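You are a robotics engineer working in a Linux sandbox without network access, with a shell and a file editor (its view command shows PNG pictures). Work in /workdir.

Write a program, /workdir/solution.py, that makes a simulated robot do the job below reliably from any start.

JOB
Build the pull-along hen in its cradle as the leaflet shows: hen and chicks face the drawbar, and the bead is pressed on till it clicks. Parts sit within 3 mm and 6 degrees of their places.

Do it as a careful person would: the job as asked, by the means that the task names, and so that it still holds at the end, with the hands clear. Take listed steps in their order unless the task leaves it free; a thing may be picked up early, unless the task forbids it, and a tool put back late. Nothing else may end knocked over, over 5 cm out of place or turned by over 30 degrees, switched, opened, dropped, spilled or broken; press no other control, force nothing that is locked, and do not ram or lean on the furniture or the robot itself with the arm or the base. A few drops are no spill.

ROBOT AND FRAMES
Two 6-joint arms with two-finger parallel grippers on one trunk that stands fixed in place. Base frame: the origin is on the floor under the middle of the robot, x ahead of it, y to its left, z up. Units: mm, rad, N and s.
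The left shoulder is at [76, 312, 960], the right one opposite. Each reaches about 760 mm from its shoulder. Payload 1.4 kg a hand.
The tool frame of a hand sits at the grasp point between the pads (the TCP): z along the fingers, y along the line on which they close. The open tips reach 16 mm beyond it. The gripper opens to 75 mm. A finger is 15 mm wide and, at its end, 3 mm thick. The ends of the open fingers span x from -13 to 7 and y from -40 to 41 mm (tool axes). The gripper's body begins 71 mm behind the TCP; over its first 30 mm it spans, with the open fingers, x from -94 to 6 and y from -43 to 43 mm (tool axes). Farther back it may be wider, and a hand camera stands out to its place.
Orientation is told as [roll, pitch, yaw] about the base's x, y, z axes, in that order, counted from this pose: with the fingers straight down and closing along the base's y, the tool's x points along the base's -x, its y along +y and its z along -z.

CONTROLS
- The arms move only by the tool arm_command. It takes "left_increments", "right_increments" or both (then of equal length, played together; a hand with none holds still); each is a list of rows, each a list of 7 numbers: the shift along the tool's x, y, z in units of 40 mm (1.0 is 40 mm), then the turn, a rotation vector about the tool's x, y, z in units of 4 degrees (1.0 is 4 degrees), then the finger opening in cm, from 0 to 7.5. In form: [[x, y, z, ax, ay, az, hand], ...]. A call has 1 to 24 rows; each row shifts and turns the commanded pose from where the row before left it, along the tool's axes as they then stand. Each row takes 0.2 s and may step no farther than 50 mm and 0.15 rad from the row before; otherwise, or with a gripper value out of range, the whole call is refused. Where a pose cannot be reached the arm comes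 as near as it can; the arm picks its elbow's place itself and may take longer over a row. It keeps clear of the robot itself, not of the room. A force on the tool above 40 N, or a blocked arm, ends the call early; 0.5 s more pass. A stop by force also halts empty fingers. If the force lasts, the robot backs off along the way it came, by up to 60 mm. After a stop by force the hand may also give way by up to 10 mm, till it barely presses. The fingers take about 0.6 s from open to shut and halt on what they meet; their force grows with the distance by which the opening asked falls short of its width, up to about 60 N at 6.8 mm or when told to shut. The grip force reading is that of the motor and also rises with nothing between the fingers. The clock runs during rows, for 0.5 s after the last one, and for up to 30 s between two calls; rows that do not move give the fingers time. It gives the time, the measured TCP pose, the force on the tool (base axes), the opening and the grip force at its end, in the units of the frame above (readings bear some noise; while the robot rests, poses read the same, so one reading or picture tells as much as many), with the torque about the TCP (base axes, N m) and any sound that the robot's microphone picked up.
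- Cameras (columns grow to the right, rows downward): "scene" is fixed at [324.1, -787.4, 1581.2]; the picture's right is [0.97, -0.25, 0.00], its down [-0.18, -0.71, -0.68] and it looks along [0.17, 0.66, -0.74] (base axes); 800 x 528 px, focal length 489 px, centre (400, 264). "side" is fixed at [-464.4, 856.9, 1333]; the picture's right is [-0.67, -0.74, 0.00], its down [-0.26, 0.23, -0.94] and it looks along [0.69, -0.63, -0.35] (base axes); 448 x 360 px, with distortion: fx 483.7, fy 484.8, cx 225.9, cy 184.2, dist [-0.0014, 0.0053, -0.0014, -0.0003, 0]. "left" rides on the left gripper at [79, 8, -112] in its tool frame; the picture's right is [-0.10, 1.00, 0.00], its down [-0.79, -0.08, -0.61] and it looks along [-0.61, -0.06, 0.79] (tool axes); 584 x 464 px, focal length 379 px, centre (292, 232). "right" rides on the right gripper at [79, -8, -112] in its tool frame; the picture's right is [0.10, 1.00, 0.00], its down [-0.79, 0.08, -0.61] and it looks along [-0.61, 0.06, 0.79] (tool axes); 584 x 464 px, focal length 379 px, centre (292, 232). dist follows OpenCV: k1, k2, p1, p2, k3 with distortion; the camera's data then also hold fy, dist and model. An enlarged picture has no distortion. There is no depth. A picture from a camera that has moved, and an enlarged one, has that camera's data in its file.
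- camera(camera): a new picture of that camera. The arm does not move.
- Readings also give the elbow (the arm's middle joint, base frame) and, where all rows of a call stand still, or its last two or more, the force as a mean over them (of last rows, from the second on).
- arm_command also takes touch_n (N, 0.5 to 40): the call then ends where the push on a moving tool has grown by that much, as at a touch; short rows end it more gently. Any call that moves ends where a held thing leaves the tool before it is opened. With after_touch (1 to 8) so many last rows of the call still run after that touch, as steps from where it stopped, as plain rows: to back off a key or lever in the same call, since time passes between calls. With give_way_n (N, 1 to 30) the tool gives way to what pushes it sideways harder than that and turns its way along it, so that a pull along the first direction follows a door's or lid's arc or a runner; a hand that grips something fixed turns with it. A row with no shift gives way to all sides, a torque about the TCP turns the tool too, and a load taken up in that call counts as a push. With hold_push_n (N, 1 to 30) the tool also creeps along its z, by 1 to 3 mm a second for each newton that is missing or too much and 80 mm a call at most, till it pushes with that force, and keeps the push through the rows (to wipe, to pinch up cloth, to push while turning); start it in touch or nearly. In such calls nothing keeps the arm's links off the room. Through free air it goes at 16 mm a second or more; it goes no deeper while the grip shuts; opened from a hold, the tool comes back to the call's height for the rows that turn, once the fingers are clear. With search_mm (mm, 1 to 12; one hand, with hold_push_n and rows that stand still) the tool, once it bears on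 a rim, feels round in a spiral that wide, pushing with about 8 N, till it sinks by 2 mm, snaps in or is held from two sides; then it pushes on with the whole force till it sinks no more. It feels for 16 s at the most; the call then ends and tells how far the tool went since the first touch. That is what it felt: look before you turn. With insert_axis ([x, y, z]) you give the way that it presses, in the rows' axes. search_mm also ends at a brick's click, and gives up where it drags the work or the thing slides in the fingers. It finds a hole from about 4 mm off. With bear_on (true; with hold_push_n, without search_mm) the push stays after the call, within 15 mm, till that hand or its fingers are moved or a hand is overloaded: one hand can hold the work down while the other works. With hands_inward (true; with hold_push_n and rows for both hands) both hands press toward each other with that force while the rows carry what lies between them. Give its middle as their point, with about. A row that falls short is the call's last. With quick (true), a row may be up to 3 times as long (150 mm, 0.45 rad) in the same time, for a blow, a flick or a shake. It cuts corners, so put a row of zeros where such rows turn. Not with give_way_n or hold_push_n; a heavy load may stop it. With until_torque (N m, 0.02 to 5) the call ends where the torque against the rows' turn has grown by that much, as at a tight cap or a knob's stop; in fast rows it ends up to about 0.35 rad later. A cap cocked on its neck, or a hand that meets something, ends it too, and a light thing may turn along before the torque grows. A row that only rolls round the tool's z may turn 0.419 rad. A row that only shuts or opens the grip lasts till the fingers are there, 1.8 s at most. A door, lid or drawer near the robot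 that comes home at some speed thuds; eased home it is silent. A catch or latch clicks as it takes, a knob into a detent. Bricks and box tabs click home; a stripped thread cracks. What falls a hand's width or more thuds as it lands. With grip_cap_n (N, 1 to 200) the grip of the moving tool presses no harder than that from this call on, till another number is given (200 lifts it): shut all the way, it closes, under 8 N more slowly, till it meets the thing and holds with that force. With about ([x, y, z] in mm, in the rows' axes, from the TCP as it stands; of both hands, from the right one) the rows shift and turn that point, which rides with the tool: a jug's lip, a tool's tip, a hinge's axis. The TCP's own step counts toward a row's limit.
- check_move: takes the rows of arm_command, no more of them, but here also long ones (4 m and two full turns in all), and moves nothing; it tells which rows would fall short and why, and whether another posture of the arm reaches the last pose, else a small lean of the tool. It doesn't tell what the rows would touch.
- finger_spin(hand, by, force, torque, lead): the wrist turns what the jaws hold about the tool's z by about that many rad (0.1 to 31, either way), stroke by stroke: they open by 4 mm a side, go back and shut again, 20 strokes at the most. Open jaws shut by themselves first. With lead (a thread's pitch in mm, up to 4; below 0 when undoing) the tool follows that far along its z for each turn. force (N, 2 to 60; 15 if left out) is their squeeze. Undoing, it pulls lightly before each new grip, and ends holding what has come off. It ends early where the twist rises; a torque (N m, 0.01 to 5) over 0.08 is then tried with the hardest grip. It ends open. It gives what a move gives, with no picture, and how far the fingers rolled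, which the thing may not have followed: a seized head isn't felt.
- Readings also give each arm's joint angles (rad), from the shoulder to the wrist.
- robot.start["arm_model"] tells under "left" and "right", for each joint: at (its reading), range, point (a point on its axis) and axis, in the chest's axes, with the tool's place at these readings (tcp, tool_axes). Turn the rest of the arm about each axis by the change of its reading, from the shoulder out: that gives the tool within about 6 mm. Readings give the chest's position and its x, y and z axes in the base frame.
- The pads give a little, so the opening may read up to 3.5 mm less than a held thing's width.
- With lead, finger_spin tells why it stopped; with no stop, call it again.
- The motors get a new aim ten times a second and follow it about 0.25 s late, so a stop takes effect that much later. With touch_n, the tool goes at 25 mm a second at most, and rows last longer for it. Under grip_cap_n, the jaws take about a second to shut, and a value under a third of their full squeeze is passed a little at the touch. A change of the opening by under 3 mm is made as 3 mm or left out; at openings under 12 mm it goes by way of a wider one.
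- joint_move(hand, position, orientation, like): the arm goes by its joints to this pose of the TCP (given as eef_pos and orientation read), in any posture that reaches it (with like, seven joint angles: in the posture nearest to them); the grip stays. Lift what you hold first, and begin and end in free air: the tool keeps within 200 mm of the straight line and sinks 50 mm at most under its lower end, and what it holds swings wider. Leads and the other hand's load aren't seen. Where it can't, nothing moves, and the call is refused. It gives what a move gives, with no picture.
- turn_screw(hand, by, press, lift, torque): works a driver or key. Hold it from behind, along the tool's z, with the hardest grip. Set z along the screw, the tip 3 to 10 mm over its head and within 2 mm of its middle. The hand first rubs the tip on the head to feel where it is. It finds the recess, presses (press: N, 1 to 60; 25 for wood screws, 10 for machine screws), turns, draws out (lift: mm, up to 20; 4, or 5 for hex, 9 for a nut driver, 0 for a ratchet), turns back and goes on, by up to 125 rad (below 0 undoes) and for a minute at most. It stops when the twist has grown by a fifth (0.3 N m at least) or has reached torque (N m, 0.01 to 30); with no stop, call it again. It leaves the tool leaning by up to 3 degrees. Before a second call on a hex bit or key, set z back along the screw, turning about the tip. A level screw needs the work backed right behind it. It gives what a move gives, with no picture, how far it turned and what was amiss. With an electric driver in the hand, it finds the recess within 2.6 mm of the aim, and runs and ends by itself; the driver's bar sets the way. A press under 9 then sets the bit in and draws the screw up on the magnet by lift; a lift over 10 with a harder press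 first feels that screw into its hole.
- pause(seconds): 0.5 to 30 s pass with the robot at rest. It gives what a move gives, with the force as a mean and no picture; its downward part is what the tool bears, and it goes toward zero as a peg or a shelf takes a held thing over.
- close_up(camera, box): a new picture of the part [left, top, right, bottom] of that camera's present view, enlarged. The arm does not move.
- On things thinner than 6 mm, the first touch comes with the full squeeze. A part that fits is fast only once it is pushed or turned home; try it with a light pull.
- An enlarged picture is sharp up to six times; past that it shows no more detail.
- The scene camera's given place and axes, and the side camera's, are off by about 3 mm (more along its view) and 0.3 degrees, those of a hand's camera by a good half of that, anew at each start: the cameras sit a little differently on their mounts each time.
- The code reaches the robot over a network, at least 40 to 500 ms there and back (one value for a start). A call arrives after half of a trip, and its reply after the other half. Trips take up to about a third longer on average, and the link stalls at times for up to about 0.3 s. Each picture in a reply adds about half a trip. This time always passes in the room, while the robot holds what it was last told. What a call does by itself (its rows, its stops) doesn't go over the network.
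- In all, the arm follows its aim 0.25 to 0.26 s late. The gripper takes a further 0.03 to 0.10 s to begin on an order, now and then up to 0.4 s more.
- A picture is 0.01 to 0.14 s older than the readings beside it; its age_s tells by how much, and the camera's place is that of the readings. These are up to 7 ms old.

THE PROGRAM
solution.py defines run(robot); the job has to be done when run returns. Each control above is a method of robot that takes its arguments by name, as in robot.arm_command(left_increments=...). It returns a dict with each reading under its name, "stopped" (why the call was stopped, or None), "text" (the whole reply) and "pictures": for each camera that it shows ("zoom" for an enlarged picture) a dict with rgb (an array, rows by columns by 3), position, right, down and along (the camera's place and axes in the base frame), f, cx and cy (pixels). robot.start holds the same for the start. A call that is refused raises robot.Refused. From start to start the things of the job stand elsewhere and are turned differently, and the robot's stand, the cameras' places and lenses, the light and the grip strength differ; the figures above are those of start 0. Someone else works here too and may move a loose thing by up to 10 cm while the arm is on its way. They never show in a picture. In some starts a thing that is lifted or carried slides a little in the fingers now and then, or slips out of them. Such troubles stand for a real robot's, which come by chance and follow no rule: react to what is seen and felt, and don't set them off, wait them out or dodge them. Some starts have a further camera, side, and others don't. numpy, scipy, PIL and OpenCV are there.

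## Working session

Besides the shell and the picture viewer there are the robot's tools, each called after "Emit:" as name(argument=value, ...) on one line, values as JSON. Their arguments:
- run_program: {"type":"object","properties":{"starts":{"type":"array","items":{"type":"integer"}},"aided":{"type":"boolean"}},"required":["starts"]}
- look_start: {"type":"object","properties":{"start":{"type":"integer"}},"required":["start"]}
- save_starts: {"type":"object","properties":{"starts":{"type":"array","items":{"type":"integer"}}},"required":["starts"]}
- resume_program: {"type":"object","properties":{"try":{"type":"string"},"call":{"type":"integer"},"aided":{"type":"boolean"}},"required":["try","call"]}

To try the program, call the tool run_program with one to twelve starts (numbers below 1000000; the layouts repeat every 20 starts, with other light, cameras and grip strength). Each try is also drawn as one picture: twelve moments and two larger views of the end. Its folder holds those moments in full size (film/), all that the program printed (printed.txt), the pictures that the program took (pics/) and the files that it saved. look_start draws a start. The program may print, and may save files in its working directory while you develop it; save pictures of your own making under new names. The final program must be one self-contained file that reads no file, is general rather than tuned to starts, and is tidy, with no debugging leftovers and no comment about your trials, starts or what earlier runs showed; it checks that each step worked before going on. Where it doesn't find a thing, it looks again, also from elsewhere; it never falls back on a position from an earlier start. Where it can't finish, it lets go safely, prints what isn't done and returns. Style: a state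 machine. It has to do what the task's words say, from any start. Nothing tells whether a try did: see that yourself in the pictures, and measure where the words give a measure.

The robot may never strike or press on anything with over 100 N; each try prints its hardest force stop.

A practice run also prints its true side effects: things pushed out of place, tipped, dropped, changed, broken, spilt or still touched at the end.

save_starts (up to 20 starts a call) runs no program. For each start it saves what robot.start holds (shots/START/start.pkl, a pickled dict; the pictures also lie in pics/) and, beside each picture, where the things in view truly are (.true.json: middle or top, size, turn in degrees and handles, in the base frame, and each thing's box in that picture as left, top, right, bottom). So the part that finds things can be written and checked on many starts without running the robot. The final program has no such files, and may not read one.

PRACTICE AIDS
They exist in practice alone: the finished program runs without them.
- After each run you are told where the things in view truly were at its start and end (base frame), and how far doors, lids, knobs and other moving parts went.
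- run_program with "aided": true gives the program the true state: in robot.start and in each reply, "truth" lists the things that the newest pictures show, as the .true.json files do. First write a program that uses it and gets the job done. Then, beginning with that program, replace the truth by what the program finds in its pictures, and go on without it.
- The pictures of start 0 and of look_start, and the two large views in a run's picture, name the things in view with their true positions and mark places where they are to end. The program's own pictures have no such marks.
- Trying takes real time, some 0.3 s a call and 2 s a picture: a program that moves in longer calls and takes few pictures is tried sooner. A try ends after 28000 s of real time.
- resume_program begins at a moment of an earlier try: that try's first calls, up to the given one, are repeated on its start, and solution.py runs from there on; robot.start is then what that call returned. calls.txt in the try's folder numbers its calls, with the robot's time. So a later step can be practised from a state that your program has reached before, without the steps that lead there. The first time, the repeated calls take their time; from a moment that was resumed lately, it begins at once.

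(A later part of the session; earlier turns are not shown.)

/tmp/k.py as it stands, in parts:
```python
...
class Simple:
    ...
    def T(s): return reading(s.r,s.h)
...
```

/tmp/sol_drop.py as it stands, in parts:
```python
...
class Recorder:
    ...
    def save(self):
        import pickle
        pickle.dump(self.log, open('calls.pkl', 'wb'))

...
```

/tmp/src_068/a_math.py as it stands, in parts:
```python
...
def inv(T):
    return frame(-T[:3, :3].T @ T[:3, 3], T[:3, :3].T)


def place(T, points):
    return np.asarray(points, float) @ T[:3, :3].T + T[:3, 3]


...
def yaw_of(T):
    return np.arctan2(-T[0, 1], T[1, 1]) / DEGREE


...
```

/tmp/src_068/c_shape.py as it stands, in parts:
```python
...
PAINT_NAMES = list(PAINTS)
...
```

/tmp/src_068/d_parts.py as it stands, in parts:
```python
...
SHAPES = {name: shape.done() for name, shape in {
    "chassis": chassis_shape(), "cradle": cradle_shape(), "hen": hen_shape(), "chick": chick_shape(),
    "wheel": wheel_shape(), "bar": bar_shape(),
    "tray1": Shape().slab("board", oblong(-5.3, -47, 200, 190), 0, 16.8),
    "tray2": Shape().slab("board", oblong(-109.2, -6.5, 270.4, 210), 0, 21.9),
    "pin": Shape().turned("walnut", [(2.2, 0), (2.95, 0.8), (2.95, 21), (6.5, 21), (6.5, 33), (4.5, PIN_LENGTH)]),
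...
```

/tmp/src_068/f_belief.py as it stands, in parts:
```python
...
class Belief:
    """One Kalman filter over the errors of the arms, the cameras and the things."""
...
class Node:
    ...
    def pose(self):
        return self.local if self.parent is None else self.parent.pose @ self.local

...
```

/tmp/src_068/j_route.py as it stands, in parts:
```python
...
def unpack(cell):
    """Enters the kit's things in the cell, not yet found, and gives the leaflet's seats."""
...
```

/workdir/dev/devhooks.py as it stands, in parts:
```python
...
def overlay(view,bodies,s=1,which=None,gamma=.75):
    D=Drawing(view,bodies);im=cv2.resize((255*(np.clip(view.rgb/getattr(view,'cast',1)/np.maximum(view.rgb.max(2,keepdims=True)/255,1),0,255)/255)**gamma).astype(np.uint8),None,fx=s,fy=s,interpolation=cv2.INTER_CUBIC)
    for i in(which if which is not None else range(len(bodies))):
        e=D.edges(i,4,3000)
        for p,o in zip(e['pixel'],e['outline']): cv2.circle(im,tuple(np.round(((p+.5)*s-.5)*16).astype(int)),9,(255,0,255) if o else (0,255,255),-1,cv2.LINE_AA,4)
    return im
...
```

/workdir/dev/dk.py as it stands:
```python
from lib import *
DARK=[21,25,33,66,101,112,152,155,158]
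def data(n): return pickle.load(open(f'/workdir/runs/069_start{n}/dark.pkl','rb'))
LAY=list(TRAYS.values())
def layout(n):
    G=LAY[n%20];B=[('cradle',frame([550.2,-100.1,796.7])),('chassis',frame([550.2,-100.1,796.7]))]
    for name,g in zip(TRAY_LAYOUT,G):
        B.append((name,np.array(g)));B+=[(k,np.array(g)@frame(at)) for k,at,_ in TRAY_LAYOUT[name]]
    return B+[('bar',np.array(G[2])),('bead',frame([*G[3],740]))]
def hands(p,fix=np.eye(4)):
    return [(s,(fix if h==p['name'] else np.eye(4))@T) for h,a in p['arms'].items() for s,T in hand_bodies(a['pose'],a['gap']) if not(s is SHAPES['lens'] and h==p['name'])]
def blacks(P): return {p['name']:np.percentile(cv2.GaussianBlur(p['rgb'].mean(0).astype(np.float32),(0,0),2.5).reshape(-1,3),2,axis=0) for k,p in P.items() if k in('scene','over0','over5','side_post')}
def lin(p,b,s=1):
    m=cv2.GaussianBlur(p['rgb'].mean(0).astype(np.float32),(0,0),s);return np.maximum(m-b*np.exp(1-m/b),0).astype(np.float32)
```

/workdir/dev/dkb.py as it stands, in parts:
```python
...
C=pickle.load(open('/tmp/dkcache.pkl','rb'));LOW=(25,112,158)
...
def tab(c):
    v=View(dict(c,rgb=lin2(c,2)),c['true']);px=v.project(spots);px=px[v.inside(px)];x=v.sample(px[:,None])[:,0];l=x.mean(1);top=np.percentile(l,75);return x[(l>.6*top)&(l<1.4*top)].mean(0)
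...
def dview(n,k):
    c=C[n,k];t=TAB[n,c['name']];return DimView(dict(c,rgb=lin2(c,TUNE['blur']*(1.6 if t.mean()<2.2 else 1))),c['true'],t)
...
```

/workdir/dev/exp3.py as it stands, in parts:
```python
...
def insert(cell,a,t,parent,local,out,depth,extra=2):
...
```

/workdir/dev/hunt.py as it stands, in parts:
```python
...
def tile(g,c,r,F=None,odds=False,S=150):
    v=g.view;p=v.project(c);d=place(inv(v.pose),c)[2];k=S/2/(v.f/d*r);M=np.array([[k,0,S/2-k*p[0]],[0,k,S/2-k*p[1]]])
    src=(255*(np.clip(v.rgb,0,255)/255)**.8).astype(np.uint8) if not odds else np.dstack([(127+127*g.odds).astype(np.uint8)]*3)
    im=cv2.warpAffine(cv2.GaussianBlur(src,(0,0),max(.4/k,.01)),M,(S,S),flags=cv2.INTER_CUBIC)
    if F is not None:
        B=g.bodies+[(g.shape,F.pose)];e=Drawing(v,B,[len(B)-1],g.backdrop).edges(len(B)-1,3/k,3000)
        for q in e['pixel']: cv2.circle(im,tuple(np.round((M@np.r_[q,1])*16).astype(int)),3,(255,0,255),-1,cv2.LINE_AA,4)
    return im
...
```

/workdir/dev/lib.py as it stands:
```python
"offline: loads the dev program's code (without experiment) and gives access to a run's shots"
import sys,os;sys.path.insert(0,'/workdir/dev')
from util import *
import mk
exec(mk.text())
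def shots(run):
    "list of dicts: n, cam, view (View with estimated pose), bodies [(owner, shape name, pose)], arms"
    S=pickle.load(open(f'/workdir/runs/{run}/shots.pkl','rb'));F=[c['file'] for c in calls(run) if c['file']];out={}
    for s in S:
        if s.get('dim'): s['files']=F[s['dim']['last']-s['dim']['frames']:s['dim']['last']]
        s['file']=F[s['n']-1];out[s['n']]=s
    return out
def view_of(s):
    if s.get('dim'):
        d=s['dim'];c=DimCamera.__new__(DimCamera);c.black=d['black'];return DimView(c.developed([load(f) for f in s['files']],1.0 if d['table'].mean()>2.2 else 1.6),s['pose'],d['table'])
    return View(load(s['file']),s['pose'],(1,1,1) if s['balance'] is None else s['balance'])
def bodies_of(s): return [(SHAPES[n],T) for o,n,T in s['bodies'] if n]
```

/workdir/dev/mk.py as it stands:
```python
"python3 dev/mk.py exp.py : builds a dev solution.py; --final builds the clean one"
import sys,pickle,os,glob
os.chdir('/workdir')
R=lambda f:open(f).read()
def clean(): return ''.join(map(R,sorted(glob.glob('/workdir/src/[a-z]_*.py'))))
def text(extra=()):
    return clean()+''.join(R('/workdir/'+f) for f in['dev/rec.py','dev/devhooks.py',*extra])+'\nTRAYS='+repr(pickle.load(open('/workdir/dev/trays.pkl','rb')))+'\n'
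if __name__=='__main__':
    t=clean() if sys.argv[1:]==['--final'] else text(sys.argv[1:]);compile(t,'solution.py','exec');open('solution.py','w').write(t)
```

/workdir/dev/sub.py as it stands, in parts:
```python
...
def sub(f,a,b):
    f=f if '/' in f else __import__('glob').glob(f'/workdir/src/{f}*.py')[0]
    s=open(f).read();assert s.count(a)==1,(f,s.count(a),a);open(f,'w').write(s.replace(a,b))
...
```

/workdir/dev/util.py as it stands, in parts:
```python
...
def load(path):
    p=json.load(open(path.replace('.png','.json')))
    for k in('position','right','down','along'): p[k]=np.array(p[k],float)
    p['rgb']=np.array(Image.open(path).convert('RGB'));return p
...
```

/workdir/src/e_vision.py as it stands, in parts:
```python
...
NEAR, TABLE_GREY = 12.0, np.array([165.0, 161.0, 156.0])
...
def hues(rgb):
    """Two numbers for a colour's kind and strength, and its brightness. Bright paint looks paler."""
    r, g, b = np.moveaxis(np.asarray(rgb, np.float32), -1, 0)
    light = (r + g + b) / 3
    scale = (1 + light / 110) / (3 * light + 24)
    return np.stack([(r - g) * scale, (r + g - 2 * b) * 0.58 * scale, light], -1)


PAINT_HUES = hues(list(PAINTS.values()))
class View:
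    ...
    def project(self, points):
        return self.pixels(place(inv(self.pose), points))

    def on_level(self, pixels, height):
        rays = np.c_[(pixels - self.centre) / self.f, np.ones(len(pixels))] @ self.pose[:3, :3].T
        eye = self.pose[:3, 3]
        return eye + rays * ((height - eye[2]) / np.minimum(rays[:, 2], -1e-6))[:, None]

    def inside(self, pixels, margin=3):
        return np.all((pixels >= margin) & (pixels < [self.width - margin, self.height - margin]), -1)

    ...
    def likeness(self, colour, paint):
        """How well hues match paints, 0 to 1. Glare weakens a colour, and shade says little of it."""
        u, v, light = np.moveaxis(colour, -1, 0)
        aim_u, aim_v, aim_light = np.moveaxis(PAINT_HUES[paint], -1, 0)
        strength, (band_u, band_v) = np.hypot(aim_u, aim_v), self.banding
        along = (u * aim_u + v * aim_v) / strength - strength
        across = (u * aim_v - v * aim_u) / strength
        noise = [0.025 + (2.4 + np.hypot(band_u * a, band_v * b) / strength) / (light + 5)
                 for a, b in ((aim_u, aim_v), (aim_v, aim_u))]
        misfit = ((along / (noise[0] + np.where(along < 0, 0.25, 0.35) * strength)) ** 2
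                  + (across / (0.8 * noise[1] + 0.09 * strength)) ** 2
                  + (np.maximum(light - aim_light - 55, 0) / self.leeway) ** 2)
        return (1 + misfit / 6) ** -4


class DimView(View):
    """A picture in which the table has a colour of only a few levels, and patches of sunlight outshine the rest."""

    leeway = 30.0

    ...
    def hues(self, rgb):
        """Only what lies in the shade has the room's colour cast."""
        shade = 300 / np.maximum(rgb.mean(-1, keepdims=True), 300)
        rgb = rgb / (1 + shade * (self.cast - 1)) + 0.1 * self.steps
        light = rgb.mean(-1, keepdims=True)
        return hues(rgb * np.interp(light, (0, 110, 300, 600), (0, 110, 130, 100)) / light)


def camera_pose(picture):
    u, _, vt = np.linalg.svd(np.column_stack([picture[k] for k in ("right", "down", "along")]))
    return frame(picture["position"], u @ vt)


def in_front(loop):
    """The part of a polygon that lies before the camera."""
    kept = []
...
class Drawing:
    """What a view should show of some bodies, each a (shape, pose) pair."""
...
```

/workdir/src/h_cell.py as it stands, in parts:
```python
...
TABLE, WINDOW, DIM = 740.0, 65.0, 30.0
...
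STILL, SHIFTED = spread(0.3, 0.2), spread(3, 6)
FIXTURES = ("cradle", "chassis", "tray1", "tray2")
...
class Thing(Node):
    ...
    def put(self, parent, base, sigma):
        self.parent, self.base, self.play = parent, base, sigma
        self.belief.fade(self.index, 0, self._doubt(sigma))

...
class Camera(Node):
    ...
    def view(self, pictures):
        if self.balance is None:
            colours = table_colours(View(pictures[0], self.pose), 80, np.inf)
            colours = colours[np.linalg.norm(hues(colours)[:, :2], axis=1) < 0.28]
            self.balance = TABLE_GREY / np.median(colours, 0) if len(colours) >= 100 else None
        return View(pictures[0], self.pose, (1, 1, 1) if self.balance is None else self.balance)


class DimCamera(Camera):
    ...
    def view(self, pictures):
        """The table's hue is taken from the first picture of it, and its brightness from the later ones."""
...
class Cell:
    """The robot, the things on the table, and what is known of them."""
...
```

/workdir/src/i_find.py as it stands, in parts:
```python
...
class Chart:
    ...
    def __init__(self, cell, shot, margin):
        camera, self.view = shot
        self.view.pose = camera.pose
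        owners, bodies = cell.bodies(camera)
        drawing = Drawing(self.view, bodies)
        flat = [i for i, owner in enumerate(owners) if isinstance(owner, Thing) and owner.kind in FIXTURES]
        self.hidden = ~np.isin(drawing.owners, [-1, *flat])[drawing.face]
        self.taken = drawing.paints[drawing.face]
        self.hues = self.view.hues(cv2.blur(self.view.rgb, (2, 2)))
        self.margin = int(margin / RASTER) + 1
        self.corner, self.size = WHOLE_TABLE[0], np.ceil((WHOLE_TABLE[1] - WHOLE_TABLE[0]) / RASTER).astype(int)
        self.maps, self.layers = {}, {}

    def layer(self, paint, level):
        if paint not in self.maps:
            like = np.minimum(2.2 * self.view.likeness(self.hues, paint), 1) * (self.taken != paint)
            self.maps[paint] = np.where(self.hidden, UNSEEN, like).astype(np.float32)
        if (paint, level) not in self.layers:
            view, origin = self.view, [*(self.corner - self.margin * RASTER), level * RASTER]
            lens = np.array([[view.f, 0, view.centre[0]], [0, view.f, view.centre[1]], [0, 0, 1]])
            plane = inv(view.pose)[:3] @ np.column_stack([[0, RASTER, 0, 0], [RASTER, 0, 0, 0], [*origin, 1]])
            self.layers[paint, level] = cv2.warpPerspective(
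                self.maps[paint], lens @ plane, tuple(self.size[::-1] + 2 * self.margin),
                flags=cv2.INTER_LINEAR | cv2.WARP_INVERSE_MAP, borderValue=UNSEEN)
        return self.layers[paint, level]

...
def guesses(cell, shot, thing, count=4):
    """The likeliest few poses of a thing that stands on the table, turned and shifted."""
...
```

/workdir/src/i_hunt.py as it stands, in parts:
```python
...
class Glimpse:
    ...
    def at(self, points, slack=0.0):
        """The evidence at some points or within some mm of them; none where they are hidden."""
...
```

View /tmp/a.png

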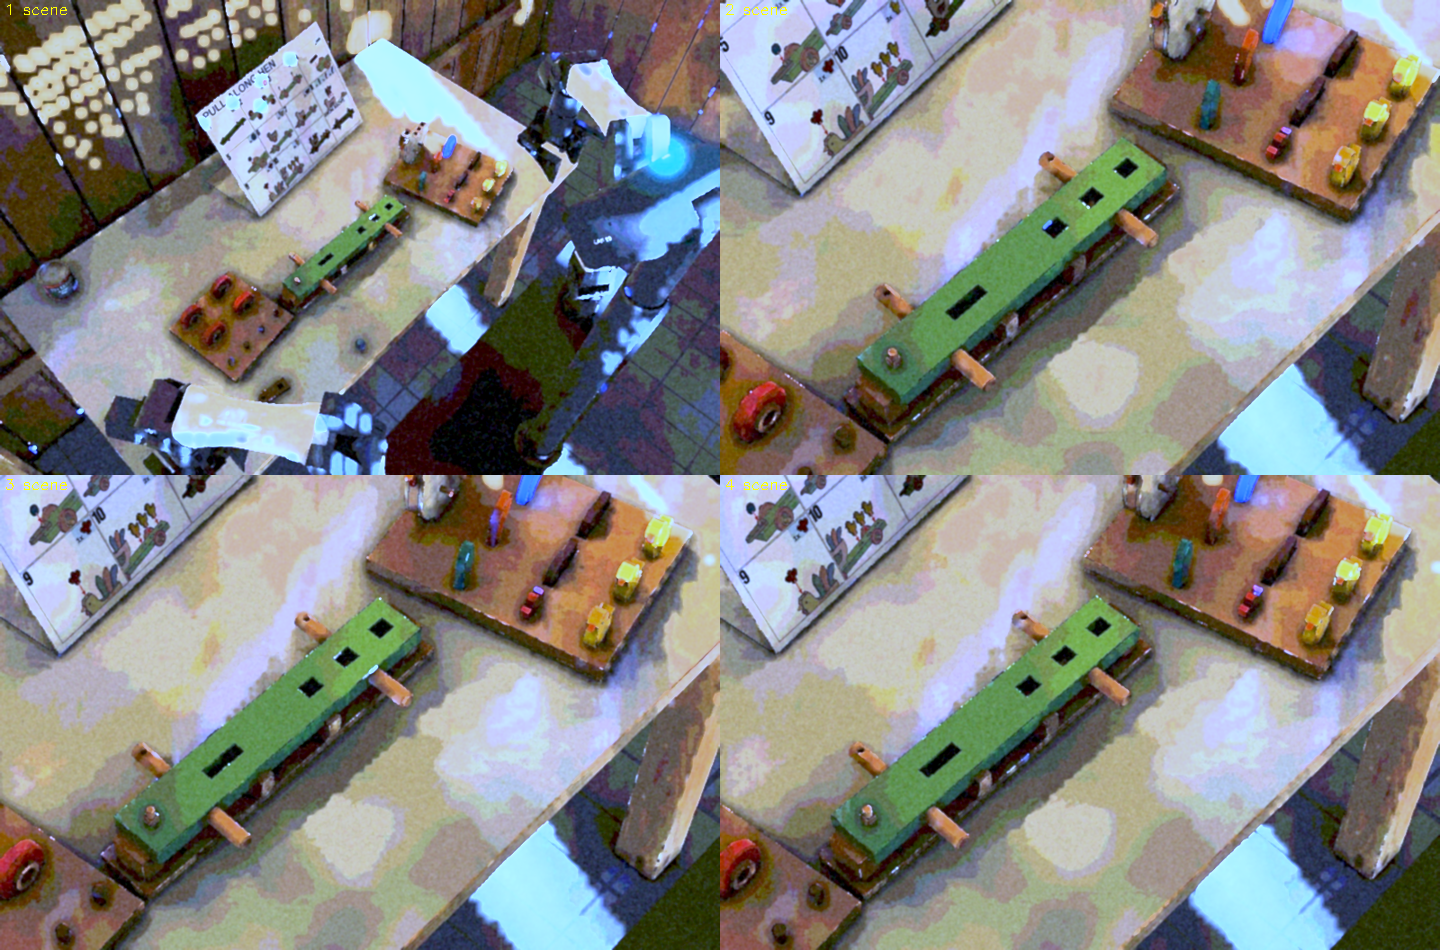

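```bash
cd /workdir/dev; sed -n 38,150p ../src/i_hunt.py; cat > t86.py <<'E'
from dkb import *
ims=[]
for n in (33,21,25,152):
    v=dview(n,'scene');H=v.hues(cv2.blur(v.rgb,(2,2)));p=v.project(np.array([550,-100,740.]));u0=int(np.clip(p[0]-220,0,v.width-440));v0=int(np.clip(p[1]-150,0,v.height-300));box=np.s_[v0:v0+300,u0:u0+440]
    ims.append(overlay(v,[],1,[])[box])
    for k in('green','board','red'):
        ims.append(np.repeat((255*np.minimum(2.2*v.likeness(H,PAINT_NAMES.index(k)),1)).astype(np.uint8)[...,None],3,2)[box])
tile(ims,4,'/tmp/a.png')
E
rm -f /tmp/a.png; python3 t86.py
```

```text
    lit = colours[:, 2] > 0.65 * np.median(colours[like > 0.3, 2]) * PAINT_HUES[rival, 2] / PAINT_HUES[paint, 2]
    return like * np.clip(1.6 - 2.4 * lit * (lean - np.median(lean[like > 0.3])), 0, 1)


class Glimpse:
    """A picture's evidence, from -1 to 1, of a lost part's paint where no known body accounts for it."""

    def __init__(self, view, bodies, shape):
        mouths = [(slots(tray), pose) for body, pose in bodies for tray in TRAY_LAYOUT if body is SHAPES[tray]]
        self.view, self.bodies, self.shape = view, bodies + mouths, shape
        self.backdrop = Drawing(view, self.bodies)
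        self.scale = view.f / np.linalg.norm(view.on_level(view.centre[None], TABLE + 30) - view.pose[:3, 3])
        colour, painted = view.hues(cv2.blur(view.rgb, (3, 3))), self.backdrop.paints[self.backdrop.face]
        like = np.max([view.likeness(colour, paint) for paint in main_paints(shape)], 0)
        known = np.full(like.shape, 0.12)
        for paint in np.unique(painted[painted >= 0]):
            zone = widened(painted == paint, 2 * self.scale) > 0
            known[zone] = np.maximum(known[zone], rather_than(view, colour[zone], paint, main_paints(shape)[0]))
        ground = view.on_level(np.indices(like.shape).reshape(2, -1).T[:, ::-1], TABLE).reshape(*like.shape, 3)
        beyond = np.any((ground < ABOVE_TABLE[0] - 9 * Z) | (ground > ABOVE_TABLE[1] + 80 * X), -1) & (painted < 0)
        self.odds = widened(-widened((known - like) / (like + known), 2), 2)
        self.odds[(beyond | (painted == PAINT_NAMES.index("dark"))) & (self.odds > 0)] *= 0.15

    def at(self, points, slack=0.0):
        """The evidence at some points or within some mm of them; none where they are hidden."""
        seen = place(inv(self.view.pose), points)
        pixels = self.view.pixels(seen).clip(-9, 9000).reshape(len(points), -1, 2).astype(np.float32)
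        odds, nearness = (
            cv2.remap(widened(image, slack * self.scale), pixels, None, cv2.INTER_NEAREST).reshape(seen.shape[:-1])
            for image in (self.odds, self.backdrop.nearness))
        return odds * (nearness * seen[..., 2] < 1) * (seen[..., 2] > NEAR)

    def overlaps(self, middle, clouds, shifts):
        """The evidence (mm^2) within the outlines of the part's turned clouds, at each shift from a point."""
        view, step, half, most = self.view, self.shape.radius / 10, 14, 10
        to_camera = inv(view.pose)
        depth, centre = place(to_camera, middle)[2], view.project(middle)
        size = view.f * step / depth

        def cells(offsets, reach):
            return np.round((view.project(middle + offsets) - centre) / size).clip(-reach, reach).astype(int) + reach

        front = self.backdrop.nearness * (depth - 0.4 * self.shape.radius) > 1
        odds = cv2.blur(np.where(front, np.maximum(self.odds, 0), self.odds), (max(round(size), 1),) * 2)
        corner, width = centre - (half + most) * size, 2 * half + 1
        patch = cv2.warpAffine(odds, np.c_[size * np.eye(2), corner], (width + 2 * most,) * 2,
                               flags=cv2.INTER_LINEAR | cv2.WARP_INVERSE_MAP)
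        windows = np.lib.stride_tricks.sliding_window_view(patch, (width, width)).reshape(-1, width ** 2)
        masks = np.zeros((len(clouds), width ** 2), np.float32)
        np.put_along_axis(masks, cells(clouds, half) @ [1, width], 1, 1)
        return (masks @ windows.T)[:, cells(shifts, most) @ [1, 2 * most + 1]] * step ** 2

    def fit(self, pivot, doubt):
        bodies = self.bodies + [(self.shape, pivot @ frame(-self.shape.middle))]
        return Fit(self.view, bodies, [len(self.bodies)], pivot, doubt + CAMERA_DOUBT, backdrop=self.backdrop)

    def evidence(self, fit):
        """The evidence (mm^2) for the part as it has been fitted, and how much of it shows."""
        drawing = fit.drawing
        shown = drawing.owners[drawing.face] == len(self.bodies)
        area = 1 / (self.view.f * drawing.nearness[shown]) ** 2
        sense = np.where(np.isin(drawing.paints[drawing.face[shown]], main_paints(self.shape)), 1, -1)
        return area @ (sense * self.odds[shown]), area.sum()


class Poll:
    """What the glimpses from several places say of each spot above the table."""

    def __init__(self, shape, obstacles):
        self.spots = np.stack(np.meshgrid(*(np.arange(*span, VOXEL) for span in ABOVE_TABLE.T), indexing="ij"), -1)
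        far = obstacles.coarse.query(self.spots, distance_upper_bound=min(shape.radius, 40))[0]
        self.shape, self.votes = shape, {}
        self.hope = 1.0 * (np.minimum(far, self.spots[..., 2] - TABLE) < shape.radius)

    def add(self, glimpse):
        eye, votes = tuple(np.round(glimpse.view.pose[:3, 3] / 50)), glimpse.at(self.spots, 2).astype(np.float16)
        self.votes[eye] = np.where(votes == 0, self.votes.get(eye, votes), votes)

    def likeliest(self, count, near):
        """Some spots, not given before, where much of the part's paint is; those near a point count for more."""
        total = sum(np.minimum(votes, 1.2 * votes) for votes in map(np.float32, self.votes.values()))
        filled, size = np.clip(total / 1.2, 0, 1) ** 2, 0.35 * self.shape.radius
        skin = thinned(self.shape.cloud, VOXEL) - self.shape.middle
        whole = np.exp(-(skin ** 2).sum(1) / size ** 2 / 2).sum() / (2.5 * size / VOXEL) ** 3
        amount = gaussian_filter(filled, size / VOXEL, mode="constant", truncate=2.5) / whole
        amount /= 1 + (np.linalg.norm(self.spots - near, axis=-1) / 200) ** 2
        for _ in range(count):
            if (amount * self.hope).max() > 0.2:
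                spot = self.spots.reshape(-1, 3)[(amount * self.hope).argmax()]
                self.hope[np.linalg.norm(self.spots - spot, axis=-1) < 0.6 * self.shape.radius + 15] *= 0.25
                yield spot


def rough_poses(kind, glimpses, middle, count):
    """Frames at a part's middle, clearly unlike each other, in which its outline covers most evidence."""
    shape = SHAPES[kind]
    level = [turn(Z, yaw) @ turn(Y, tilt) for tilt in range(0, 360, 90) for yaw in range(0, 360, 10)]
    axes = np.concatenate([level, Rotation.random(1200 if kind in ROUND else 5000, random_state=0).as_matrix()])
    cloud = thinned(0.96 * (shape.cloud - shape.middle), shape.radius / 12)
    shifts = np.indices((11, 11, 11)).reshape(3, -1).T * shape.radius / 10 - shape.radius / 2
    scores = []
    for some in np.array_split(axes, len(axes) // 500):
        clouds = cloud @ np.swapaxes(some, 1, 2)
        sunk = TABLE - middle[2] - clouds[..., 2].min(1)[:, None] - shifts[:, 2] > 2 + shape.radius / 15
        scores.append(np.where(sunk, -np.inf, sum(glimpse.overlaps(middle, clouds, shifts) for glimpse in glimpses)))
    scores = np.concatenate(scores)
    best = scores.max(1)
    for _ in range(count):
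        k = best.argmax()
        yield frame(middle + shifts[scores[k].argmax()], axes[k])
        twins = (axes[k] @ likenesses(kind)[:, :3, :3]).reshape(-1, 9)
        best[(axes.reshape(-1, 9) @ twins.T).max(1) > 1 + 2 * np.cos(35 * DEGREE)] = -np.inf
```

View /tmp/a.png

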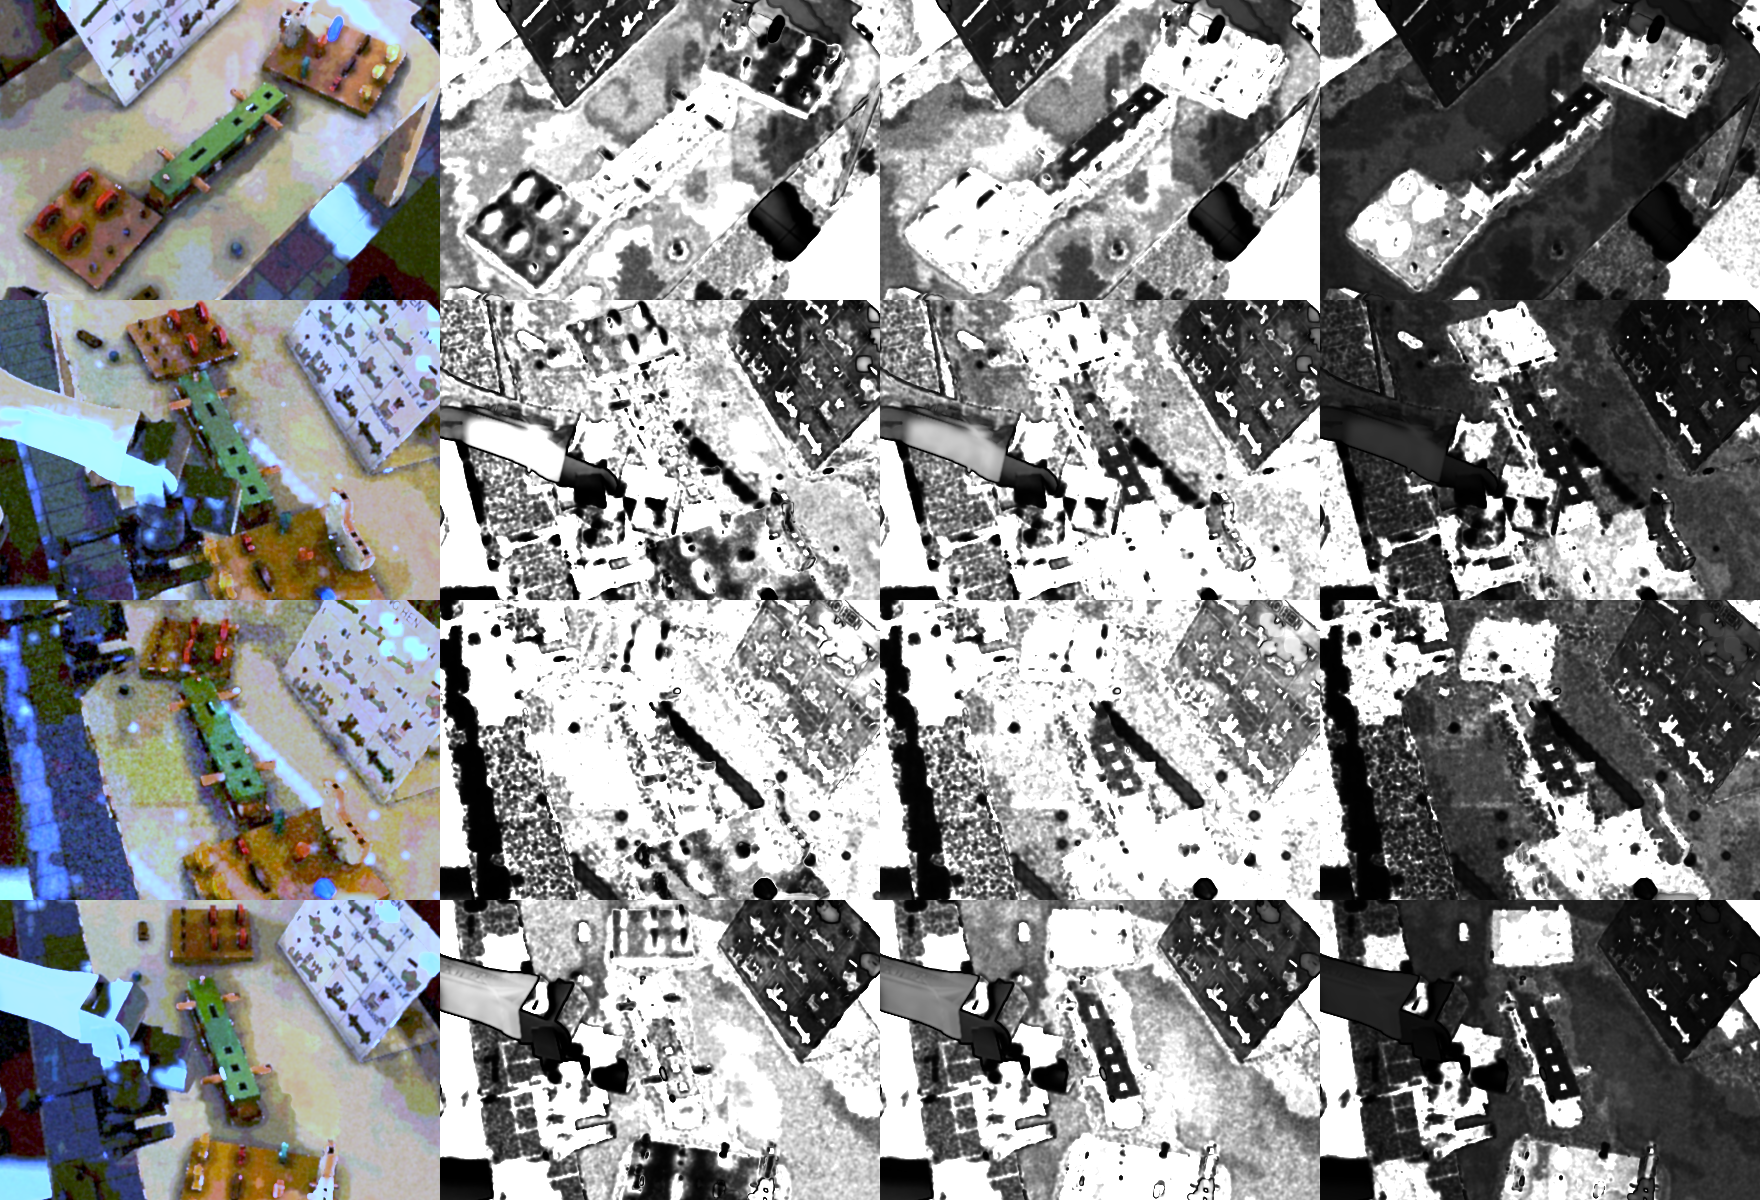

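```bash
cd /workdir/dev; cat > t87.py <<'E'
from dkb import *
def samp(a):
    n,k=a;v=dview(n,k);c=C[n,k];L=layout(n)[:-1];B=[(SHAPES[x],P) for x,P in L]+hands(c,v.pose@inv(c['pose']));D=Drawing(v,B);P=D.paints[D.face].copy();rs=np.random.default_rng(0)
    g=v.on_level(np.indices(P.shape).reshape(2,-1).T[:,::-1],TABLE).reshape(*P.shape,3);P[(P<0)&(g[...,0]>380)&(g[...,0]<730)&(np.abs(g[...,1]+80)<480)]=13
    out=[];rgb=cv2.blur(v.rgb,(2,2))
    for p in range(14):
        m=cv2.erode((P==p).astype(np.uint8),np.ones((5,5)))>0;i=np.nonzero(m.ravel())[0]
        if len(i)>40:
            i=rs.choice(i,min(150,len(i)//4));out.append(np.c_[np.full(len(i),p),rgb.reshape(-1,3)[i],np.tile(v.steps,(len(i),1)),np.full(len(i),n)])
    return np.concatenate(out)
K=[(n,k) for n,k in C if not(C[n,k]['name']=='left' and n in LOW) and k not in('scene_t1','scene_t2')]
with mp.Pool(2) as pool: S=np.concatenate(pool.map(samp,K))
np.save('/tmp/dks.npy',S)
E
OMP_NUM_THREADS=1 OPENBLAS_NUM_THREADS=1 python3 t87.py; cat > t88.py <<'E'
from lib import *
S=np.load('/tmp/dks.npy');v=DimView.__new__(DimView);v.steps=S[:,4:7];tab=TABLE_GREY/v.steps;gain=TABLE_GREY.mean()/tab.mean(1,keepdims=True);v.cast=gain/v.steps
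H=v.hues(S[:,1:4]);L=(S[:,1:4]/v.cast).mean(1)
np.set_printoptions(precision=2)
for p,name in enumerate(PAINT_NAMES+['table']):
    m=(S[:,0]==p);sun=m&(L>300);m&=L<=300
    print(f'{name:7}',m.sum(),(PAINT_HUES[p] if p<13 else ''),'u',np.percentile(H[m,0],(10,50,90)),'v',np.percentile(H[m,1],(10,50,90)),'L',np.percentile(L[m],(5,25,50,75,95)).round(),'| sun',round(sun.sum()/m.sum(),2),np.median(H[sun],0)[:2])
E
python3 t88.py
```

```text
green   14393 [-0.22  0.3  88.  ] u [-0.42 -0.3  -0.14] v [-0.24  0.04  0.36] L [ 17.  51.  82. 105. 157.] | sun 0.02 [-0.2  -0.29]
red     11912 [ 0.77  0.53 72.  ] u [0.33 0.63 0.91] v [-0.01  0.34  0.65] L [  9.  21.  38.  64. 119.] | sun 0.0 [ 0.08 -0.92]
walnut  13866 [ 0.25  0.26 50.  ] u [-0.02  0.16  0.38] v [-0.21  0.17  0.45] L [ 3. 14. 27. 39. 79.] | sun 0.03 [0.13 0.24]
beech   15733 [  0.27   0.46 122.67] u [0.07 0.28 0.4 ] v [-0.07  0.29  0.56] L [ 12.  47.  99. 149. 216.] | sun 0.05 [0.11 0.27]
birch   5989 [  0.15   0.36 126.67] u [-0.07  0.02  0.11] v [-0.29 -0.06  0.21] L [ 29.  85. 131. 182. 255.] | sun 0.21 [-0.01  0.12]
board   15817 [  0.22   0.44 108.67] u [0.04 0.23 0.39] v [-0.05  0.39  0.7 ] L [ 23.  45.  69. 107. 206.] | sun 0.04 [0.07 0.24]
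teal    5334 [-0.45 -0.08 66.33] u [-0.49 -0.33 -0.11] v [-0.77 -0.44  0.03] L [  9.  32.  54.  74. 146.] | sun 0.01 [-0.27 -0.21]
orange  4900 [ 0.58  0.74 90.67] u [0.33 0.59 0.81] v [0.19 0.55 0.82] L [ 23.  46.  66.  89. 163.] | sun 0.23 [0.47 0.75]
blue    1151 [-0.11 -0.53 72.  ] u [-0.31 -0.11 -0.  ] v [-1.53 -0.96 -0.42] L [  5.  36.  54.  86. 203.] | sun 3.48 [-0.27 -0.73]
yellow  4900 [  0.18   0.85 110.67] u [0.08 0.24 0.4 ] v [0.44 0.82 1.04] L [ 47.  93. 139. 190. 262.] | sun 0.31 [0.06 0.8 ]Traceback (most recent call last):
  File "/workdir/dev/t88.py", line 7, in <module>
    print(f'{name:7}',m.sum(),(PAINT_HUES[p] if p<13 else ''),'u',np.percentile(H[m,0],(10,50,90)),'v',np.percentile(H[m,1],(10,50,90)),'L',np.percentile(L[m],(5,25,50,75,95)).round(),'| sun',round(sun.sum()/m.sum(),2),np.median(H[sun],0)[:2])
                                                                  ~~~~~~~~~~~~~^^^^^^^^^^^^^^^^^^^
    return _quantile_unchecked(
        a, q, axis, out, overwrite_input, method, keepdims, weights)
    return _ureduce(a,
                    func=_quantile_ureduce_func,
    ...<5 lines>...
                    overwrite_input=overwrite_input,
                    method=method)
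    r = func(a, **kwargs)
    result = _quantile(arr,
                       quantiles=q,
    ...<2 lines>...
                       out=out,
                       weights=wgt)
    slices_having_nans = np.isnan(arr[-1, ...])
                                  ~~~^^^^^^^^^
IndexError: index -1 is out of bounds for axis 0 with size 0
```

```bash
cd /workdir/dev; cat > t88.py <<'E'
from lib import *
S=np.load('/tmp/dks.npy');steps=S[:,4:7];tab=TABLE_GREY/steps;gain=TABLE_GREY.mean()/tab.mean(1,keepdims=True);raw=S[:,1:4]/gain
np.set_printoptions(precision=2)
for p in (13,12,4,0,5):
  print((PAINT_NAMES+['table'])[p])
  for lo,hi in((.05,.2),(.2,.4),(.4,.6),(.6,.8),(.8,1.1),(1.1,1.5),(1.5,2.5),(4,99)):
    r=raw[:,:2].sum(1)/tab[:,:2].sum(1);m=(S[:,0]==p)&(r>lo)&(r<hi)
    if m.sum()>30: print('  ',lo,hi,m.sum(),np.median(raw[m],0),np.median(raw[m]/tab[m],0))
E
python3 t88.py
```

```text
table
   0.05 0.2 439 [1.05 0.91 0.1 ] [0.15 0.18 0.05]
   0.2 0.4 1607 [2.01 1.38 0.87] [0.3  0.3  0.46]
   0.4 0.6 1919 [3.18 2.24 1.08] [0.49 0.5  0.61]
   0.6 0.8 2047 [4.53 3.16 1.17] [0.7  0.7  0.67]
   0.8 1.1 4781 [6.3  4.46 1.83] [0.96 0.98 0.97]
   1.1 1.5 5889 [8.27 5.88 2.26] [1.24 1.27 1.29]
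   1.5 2.5 1935 [10.93  7.87  3.13] [1.68 1.74 1.87]
   4 99 89 [18.03 18.73 14.95] [ 3.46  5.09 11.22]
dark
   0.05 0.2 6418 [0.97 0.82 0.14] [0.14 0.18 0.08]
   0.2 0.4 5035 [1.36 1.24 0.87] [0.22 0.29 0.5 ]
   0.4 0.6 935 [2.72 2.3  1.26] [0.44 0.54 0.76]
   0.6 0.8 440 [4.01 3.39 1.75] [0.64 0.77 1.  ]
   0.8 1.1 598 [5.38 4.59 2.31] [0.87 1.05 1.31]
   1.1 1.5 492 [7.11 6.12 3.19] [1.14 1.38 1.8 ]
   1.5 2.5 502 [ 9.59 10.85 10.1 ] [1.57 2.44 5.99]
   4 99 276 [26.21 29.31 26.13] [ 4.34  6.54 15.7 ]
birch
   0.05 0.2 195 [0.98 0.71 0.04] [0.16 0.16 0.03]
   0.2 0.4 871 [1.89 1.14 0.46] [0.31 0.27 0.28]
   0.4 0.6 867 [3.03 2.05 0.99] [0.51 0.49 0.6 ]
   0.6 0.8 1093 [4.32 3.19 1.31] [0.71 0.69 0.7 ]
   0.8 1.1 1510 [6.08 4.4  1.92] [0.94 0.95 1.08]
   1.1 1.5 1044 [7.14 5.38 2.34] [1.24 1.27 1.41]
   1.5 2.5 654 [8.93 5.9  2.26] [1.79 1.71 1.79]
   4 99 914 [151.53 150.65 116.93] [25.27 33.64 60.8 ]
green
   0.05 0.2 1062 [0.79 0.9  0.03] [0.13 0.21 0.02]
   0.2 0.4 3611 [1.45 2.02 0.41] [0.22 0.44 0.23]
   0.4 0.6 5436 [2.28 3.1  0.98] [0.36 0.7  0.53]
   0.6 0.8 2555 [3.42 4.2  1.15] [0.53 0.93 0.68]
   0.8 1.1 1135 [5.02 5.64 1.57] [0.73 1.19 0.9 ]
   1.1 1.5 253 [6.57 7.7  3.44] [0.96 1.58 1.96]
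   1.5 2.5 218 [10.28 11.6   6.42] [1.55 2.4  3.49]
board
   0.05 0.2 701 [1.08 0.53 0.03] [0.17 0.11 0.01]
   0.2 0.4 3476 [2.32 1.08 0.06] [0.36 0.24 0.03]
   0.4 0.6 4250 [3.84 1.88 0.14] [0.57 0.4  0.08]
   0.6 0.8 3526 [5.36 2.42 0.41] [0.79 0.53 0.23]
   0.8 1.1 2138 [6.85 3.29 1.04] [1.03 0.73 0.59]
   1.1 1.5 1252 [8.75 4.35 1.43] [1.42 1.01 0.88]
   1.5 2.5 633 [11.92  6.64  2.39] [2.   1.55 1.4 ]
   4 99 212 [38.91 32.2  16.54] [6.1  6.87 9.48]
```

```bash
cd /workdir/dev; python3 - <<'E'
import pickle,numpy as np
np.set_printoptions(precision=1)
for n in [21, 25, 33, 66, 101, 112, 152, 158]:
    S=pickle.load(open(f'/workdir/runs/072_start{n}/shots.pkl','rb'));o=[]
    for c in('scene','left','right'):
        T=[s['dim']['table'] for s in S if s['cam']==c]
        if T: o.append(f'{c} {T[0]} {T[-1]}')
    print(n,*o)
E
python3 - <<'E'
import sys;sys.path.insert(0,'/workdir/dev')
from sub import *
sub('e_','''        return (1 + misfit / 6) ** -4

''','''        return (1 + misfit / 6) ** -4

    def bareness(self, colour):
        """How well the bare table accounts for hues."""
        return np.full(colour.shape[:-1], 0.12)

''')
sub('e_','''(0, 110, 130, 100)) / light)
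''','''(0, 110, 130, 100)) / light)

    def bareness(self, colour):
        light = colour[..., 2:]
        misfit = ((colour[..., :2] / (BT['a'] + BT['b'] * self.banding / light)) ** 2).sum(-1)
        return np.maximum((1 + misfit / 6) ** -4 * np.interp(light[..., 0], BT['l'], (0, 1)), BT['f'])


BT = dict(a=0.04, b=0.8, l=(30, 70), f=0.12)
''')
sub('/workdir/src/i_find.py','''        self.margin = int(''','''        self.bareness = self.view.bareness(self.hues)
        self.margin = int(''')
sub('/workdir/src/i_find.py','np.minimum(2.2 * self.view.likeness(self.hues, paint), 1)','np.minimum(0.264 * self.view.likeness(self.hues, paint) / self.bareness, 1)')
sub('/workdir/src/i_hunt.py','known = np.full(like.shape, 0.12)','known = view.bareness(colour)')
E
sed -n '/^def unpack/,/^def /p' ../src/*.py
cat > dkg.py <<'E'
"dark benchmark of guesses"
from dkb import *
class Cam: parent=None
def gone(a):
    n,k,T=a;BT.update(T);v=dview(n,k);c=C[n,k];L=dict(layout(n)[::-1]);cell=Cell.__new__(Cell);cell.belief=Belief();cell.things=[];cell.arms={};unpack(cell)
    H=hands(c,v.pose@inv(c['pose']));b0=cell.bodies
    cell.bodies=lambda cam=None:(b0()[0]+[None]*len(H),b0()[1]+H)
    cam=Cam();cam.pose=v.pose;out=[]
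    for t in [t for t in cell.things if t.parent is None]:
        P=L[t.kind];m=place(P,t.shape.middle);px=v.project(m)
        D=Drawing(v,H)
        if v.inside(px,40) and (t.kind in FIXTURES or k!='scene') and D.at(px)==0:
            G=guesses(cell,(cam,v),t);ok=[np.linalg.norm(place(g,t.shape.middle)-m)<(20 if t.kind=='bead' else 11) and (t.kind=='bead' or abs((yaw_of(g)-yaw_of(P)+90)%180-90)<(15 if t.kind=='bar' else 8)) for g in G]
            out.append((n,k,t.kind,ok.index(True) if any(ok) else -1,c['name']=='left' and n in LOW))
        t.found=True;t.put(None,P,STILL)
    return out
GK=[(n,k) for n in DARK for k in('scene','over0','over2','over3')]
def gbench(pool,verbose=False,**T):
    R=sum(pool.map(gone,[(n,k,dict(BT,**T)) for n,k in GK]),[]);R=[r for r in R if not r[4]]
    print(T,*[f"{kind} {sum(r[3]==0 for r in R if r[2]==kind)}/{sum(r[3]>=0 for r in R if r[2]==kind)}/{sum(r[2]==kind for r in R)}" for kind in('cradle','tray1','tray2','bar','bead')],flush=True)
    if verbose: print([r[:3] for r in R if r[3]<0])
E
cat > t89.py <<'E'
from dkg import *
with mp.Pool(2) as pool: t=time.time();gbench(pool,True);print(time.time()-t)
E
OMP_NUM_THREADS=1 OPENBLAS_NUM_THREADS=1 python3 t89.py
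```

```text
21 scene [7.  4.7 2. ] [6.7 4.5 1.9] left [2.  1.5 0.6] [2.5 1.9 0.8] right [7.9 5.3 1.9] [7.5 5.  1.8]
25 scene [5.6 3.5 1.4] [5.4 3.4 1.4] left [0.2 0.1 0.1] [0.2 0.1 0.1] right [7.  4.8 1.8] [3.4 2.3 0.9]
33 scene [6.7 4.9 2.6] [6.4 4.7 2.5] left [6.3 4.1 2. ] [6.5 4.2 2. ] right [3.5 2.4 1.3] [5.5 3.8 2. ]
66 scene [10.8  7.6  3.2] [8.6 6.  2.6] left [5.8 3.9 1.5] [6.9 4.6 1.8] right [10.3  6.7  2.4] [7.5 4.9 1.7]
101 scene [5.4 3.9 1.7] [5.6 4.1 1.8] left [6.8 4.9 2.2] [7.4 5.4 2.5] right [6.2 4.4 1.9] [4.9 3.5 1.5]
112 scene [6.2 4.4 2.2] [6.2 4.4 2.2] left [1.9 1.4 0.8] [2.1 1.5 0.9] right [6.  4.2 2.2] [5.3 3.8 1.9]
152 scene [6.6 4.9 2. ] [6.2 4.7 1.9] left [2.  1.6 0.7] [2.5 2.  0.8] right [10.3  6.9  2.4] [7.6 5.1 1.8]
158 scene [7.7 4.6 1.8] [7.8 4.7 1.8] left [2.7 2.1 1. ] [3.  2.4 1.1] right [3.4 2.3 0.9] [5.8 3.8 1.5]
def unpack(cell):
    """Enters the kit's things in the cell, not yet found, and gives the leaflet's seats."""
    cradle = cell.add("cradle", None, frame(CHASSIS_TOP * Z), STILL)
    cell.chassis = cell.add("chassis", cradle, frame(), spread([0.7, 0.7, 0.05], [0.02, 0.02, 0.15]))
    for name, layout in TRAY_LAYOUT.items():
        tray = cell.add(name, None, frame(TABLE * Z), STILL)
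        for kind, at, depth in layout:
            Seat("tray", kind, tray, at, Z, depth).receive(cell.add(kind, tray, frame(), IN_SLOT), IN_SLOT)
    for kind in ("bar", "bead"):
        cell.add(kind, None, frame(TABLE * Z), STILL)
    for thing in cell.things:
        thing.found = thing.handled = thing.parent is not None
    return leaflet(cell.chassis, next(thing for thing in cell.things if thing.kind == "hen"))


# ---------------------------------------------------------------- choosing routes

RELAY_COST, HANDOVER_COST, UNHELD_COST, FAIR_COST = 6.0, 5.0, 6.0, 13.0


@lru_cache(None)
def hand_as_obstacle(gap):
{} cradle 1/1/15 tray1 2/2/13 tray2 8/12/18 bar 5/6/6 bead 3/3/5
[(21, 'scene', 'cradle'), (21, 'scene', 'tray1'), (21, 'scene', 'tray2'), (21, 'over0', 'tray1'), (21, 'over0', 'bead'), (21, 'over2', 'cradle'), (25, 'scene', 'cradle'), (33, 'scene', 'cradle'), (33, 'scene', 'tray1'), (33, 'over0', 'tray1'), (33, 'over2', 'cradle'), (33, 'over3', 'tray2'), (66, 'scene', 'cradle'), (66, 'scene', 'tray1'), (66, 'over0', 'bead'), (66, 'over2', 'cradle'), (101, 'scene', 'cradle'), (101, 'scene', 'tray1'), (101, 'scene', 'tray2'), (101, 'over0', 'tray1'), (101, 'over2', 'cradle'), (112, 'scene', 'tray1'), (112, 'scene', 'tray2'), (112, 'over3', 'tray2'), (152, 'scene', 'cradle'), (152, 'scene', 'tray1'), (152, 'over2', 'cradle'), (155, 'scene', 'cradle'), (155, 'over0', 'tray1'), (155, 'over2', 'cradle'), (158, 'scene', 'cradle'), (158, 'scene', 'tray1'), (158, 'over3', 'tray2')]
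5.841145277023315
```

```bash
cd /workdir/dev; cat exp_ae.py; for d in ../runs/070_*; do echo $d; grep -v "^    #" $d/log.txt | cut -c1-200 | head -14; done
```

```text
def body(robot):
    cell=Cell(robot);unpack(cell);t0=time.time()
    B={c:np.percentile(cv2.GaussianBlur(p['rgb'][...,2].astype(np.float32),(0,0),8),4) for c,p in robot.start['pictures'].items()}
    spots = np.array([(x, y, TABLE) for x in range(350, 760, 10) for y in range(-600, 450, 10)])
    def say(tag,c,L):
        p=L[0];k=B[c];m=cv2.GaussianBlur(np.mean([q['rgb'] for q in L],0).astype(np.float32),(0,0),3);m=np.maximum(m-k*np.exp(1-m/k),0).astype(np.float32);v=View(dict(p,rgb=m));px=v.project(spots);px=px[v.inside(px)]
        print(tag,c,'table',np.percentile(v.sample(px[:,None])[:,0].mean(1),75).round(1) if len(px) else '-','mean',m.mean().round(2),'max',m.max().round(),[round(float(q['rgb'].mean()),2) for q in L])
    def pic(tag,c,box=None): say(tag,c,[(robot.camera(camera=c)['pictures'][c] if box is None else robot.close_up(camera=c,box=box)['pictures']['zoom']) for _ in range(3)])
    for c,p in robot.start['pictures'].items(): say('start',c,[p])
    for c in('left','right','scene'): pic('rest',c)
    for side,i in(('left',0),('right',3)):
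        a=cell.arms[side];home=a.pose;_,point,distance,pitch,yaw=OVERVIEWS[i];axes=turn(Z,yaw)@turn(Y,-pitch)@HAND_DOWN
        goal=frame(point-axes@place(cell.cameras[side].local,distance*Z),axes)
        for s in(.1,.4,.7,1,.4,0,1):
            jgo(a,between(home,goal,s));pic(f'way {s}',side)
        pic('zoom',side,[200,100,400,259]);pic('again',side);pic('scene','scene')
run=devrun(body)
../runs/070_start152
start scene table 4.8 mean 5.47 max 186.0 [5.5]
start right table 5.9 mean 4.81 max 203.0 [4.87]
start left table 4.4 mean 1.99 max 12.0 [2.06]
start side table 5.4 mean 3.46 max 163.0 [3.68]
rest left table 1.8 mean 1.19 max 11.0 [1.32, 1.33, 1.22]
rest right table 3.3 mean 3.92 max 207.0 [3.77, 4.22, 4.03]
rest scene table 4.8 mean 5.46 max 186.0 [5.48, 5.49, 5.49]
way 0.1 left table 1.9 mean 1.35 max 27.0 [1.51, 1.41, 1.4]
way 0.4 left table 1.8 mean 1.32 max 27.0 [1.38, 1.31, 1.58]
way 0.7 left table 1.9 mean 1.31 max 19.0 [1.42, 1.4, 1.38]
way 1 left table 1.7 mean 1.21 max 8.0 [1.21, 1.41, 1.35]
way 0.4 left table 1.9 mean 1.37 max 28.0 [1.56, 1.52, 1.33]
way 0 left table 2.2 mean 1.47 max 12.0 [1.54, 1.64, 1.48]
way 1 left table 1.9 mean 1.3 max 9.0 [1.58, 1.4, 1.26]
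../runs/070_start25
start scene table 3.8 mean 5.5 max 114.0 [5.59]
start right table 3.5 mean 2.82 max 90.0 [2.87]
start left table 2.0 mean 1.31 max 19.0 [1.4]
start side table 3.4 mean 3.56 max 109.0 [3.74]
rest left table 0.7 mean 0.58 max 15.0 [0.78, 0.73, 0.75]
rest right table 1.1 mean 1.24 max 86.0 [1.24, 1.42, 1.42]
rest scene table 3.5 mean 5.32 max 114.0 [5.42, 5.42, 5.42]
way 0.1 left table 0.7 mean 0.57 max 7.0 [0.73, 0.74, 0.76]
way 0.4 left table 0.7 mean 0.61 max 17.0 [0.93, 0.71, 0.72]
way 0.7 left table 0.7 mean 0.56 max 12.0 [0.76, 0.72, 0.74]
way 1 left table 0.6 mean 0.46 max 5.0 [0.68, 0.62, 0.68]
way 0.4 left table 0.8 mean 0.68 max 19.0 [0.86, 0.9, 0.8]
way 0 left table 0.8 mean 0.68 max 19.0 [0.81, 0.83, 0.87]
way 1 left table 0.5 mean 0.42 max 4.0 [0.6, 0.65, 0.61]
```

```bash
cd /workdir/dev; sed -i 's/np.minimum(2.2\*v.likeness(H,PAINT_NAMES.index(k)),1)/np.minimum(.264*v.likeness(H,PAINT_NAMES.index(k))\/v.bareness(H),1)/; s/(33,21,25,152)/(33,21,152)/' t86.py; rm -f /tmp/a.png; python3 t86.py
```

```text
(no output)
```

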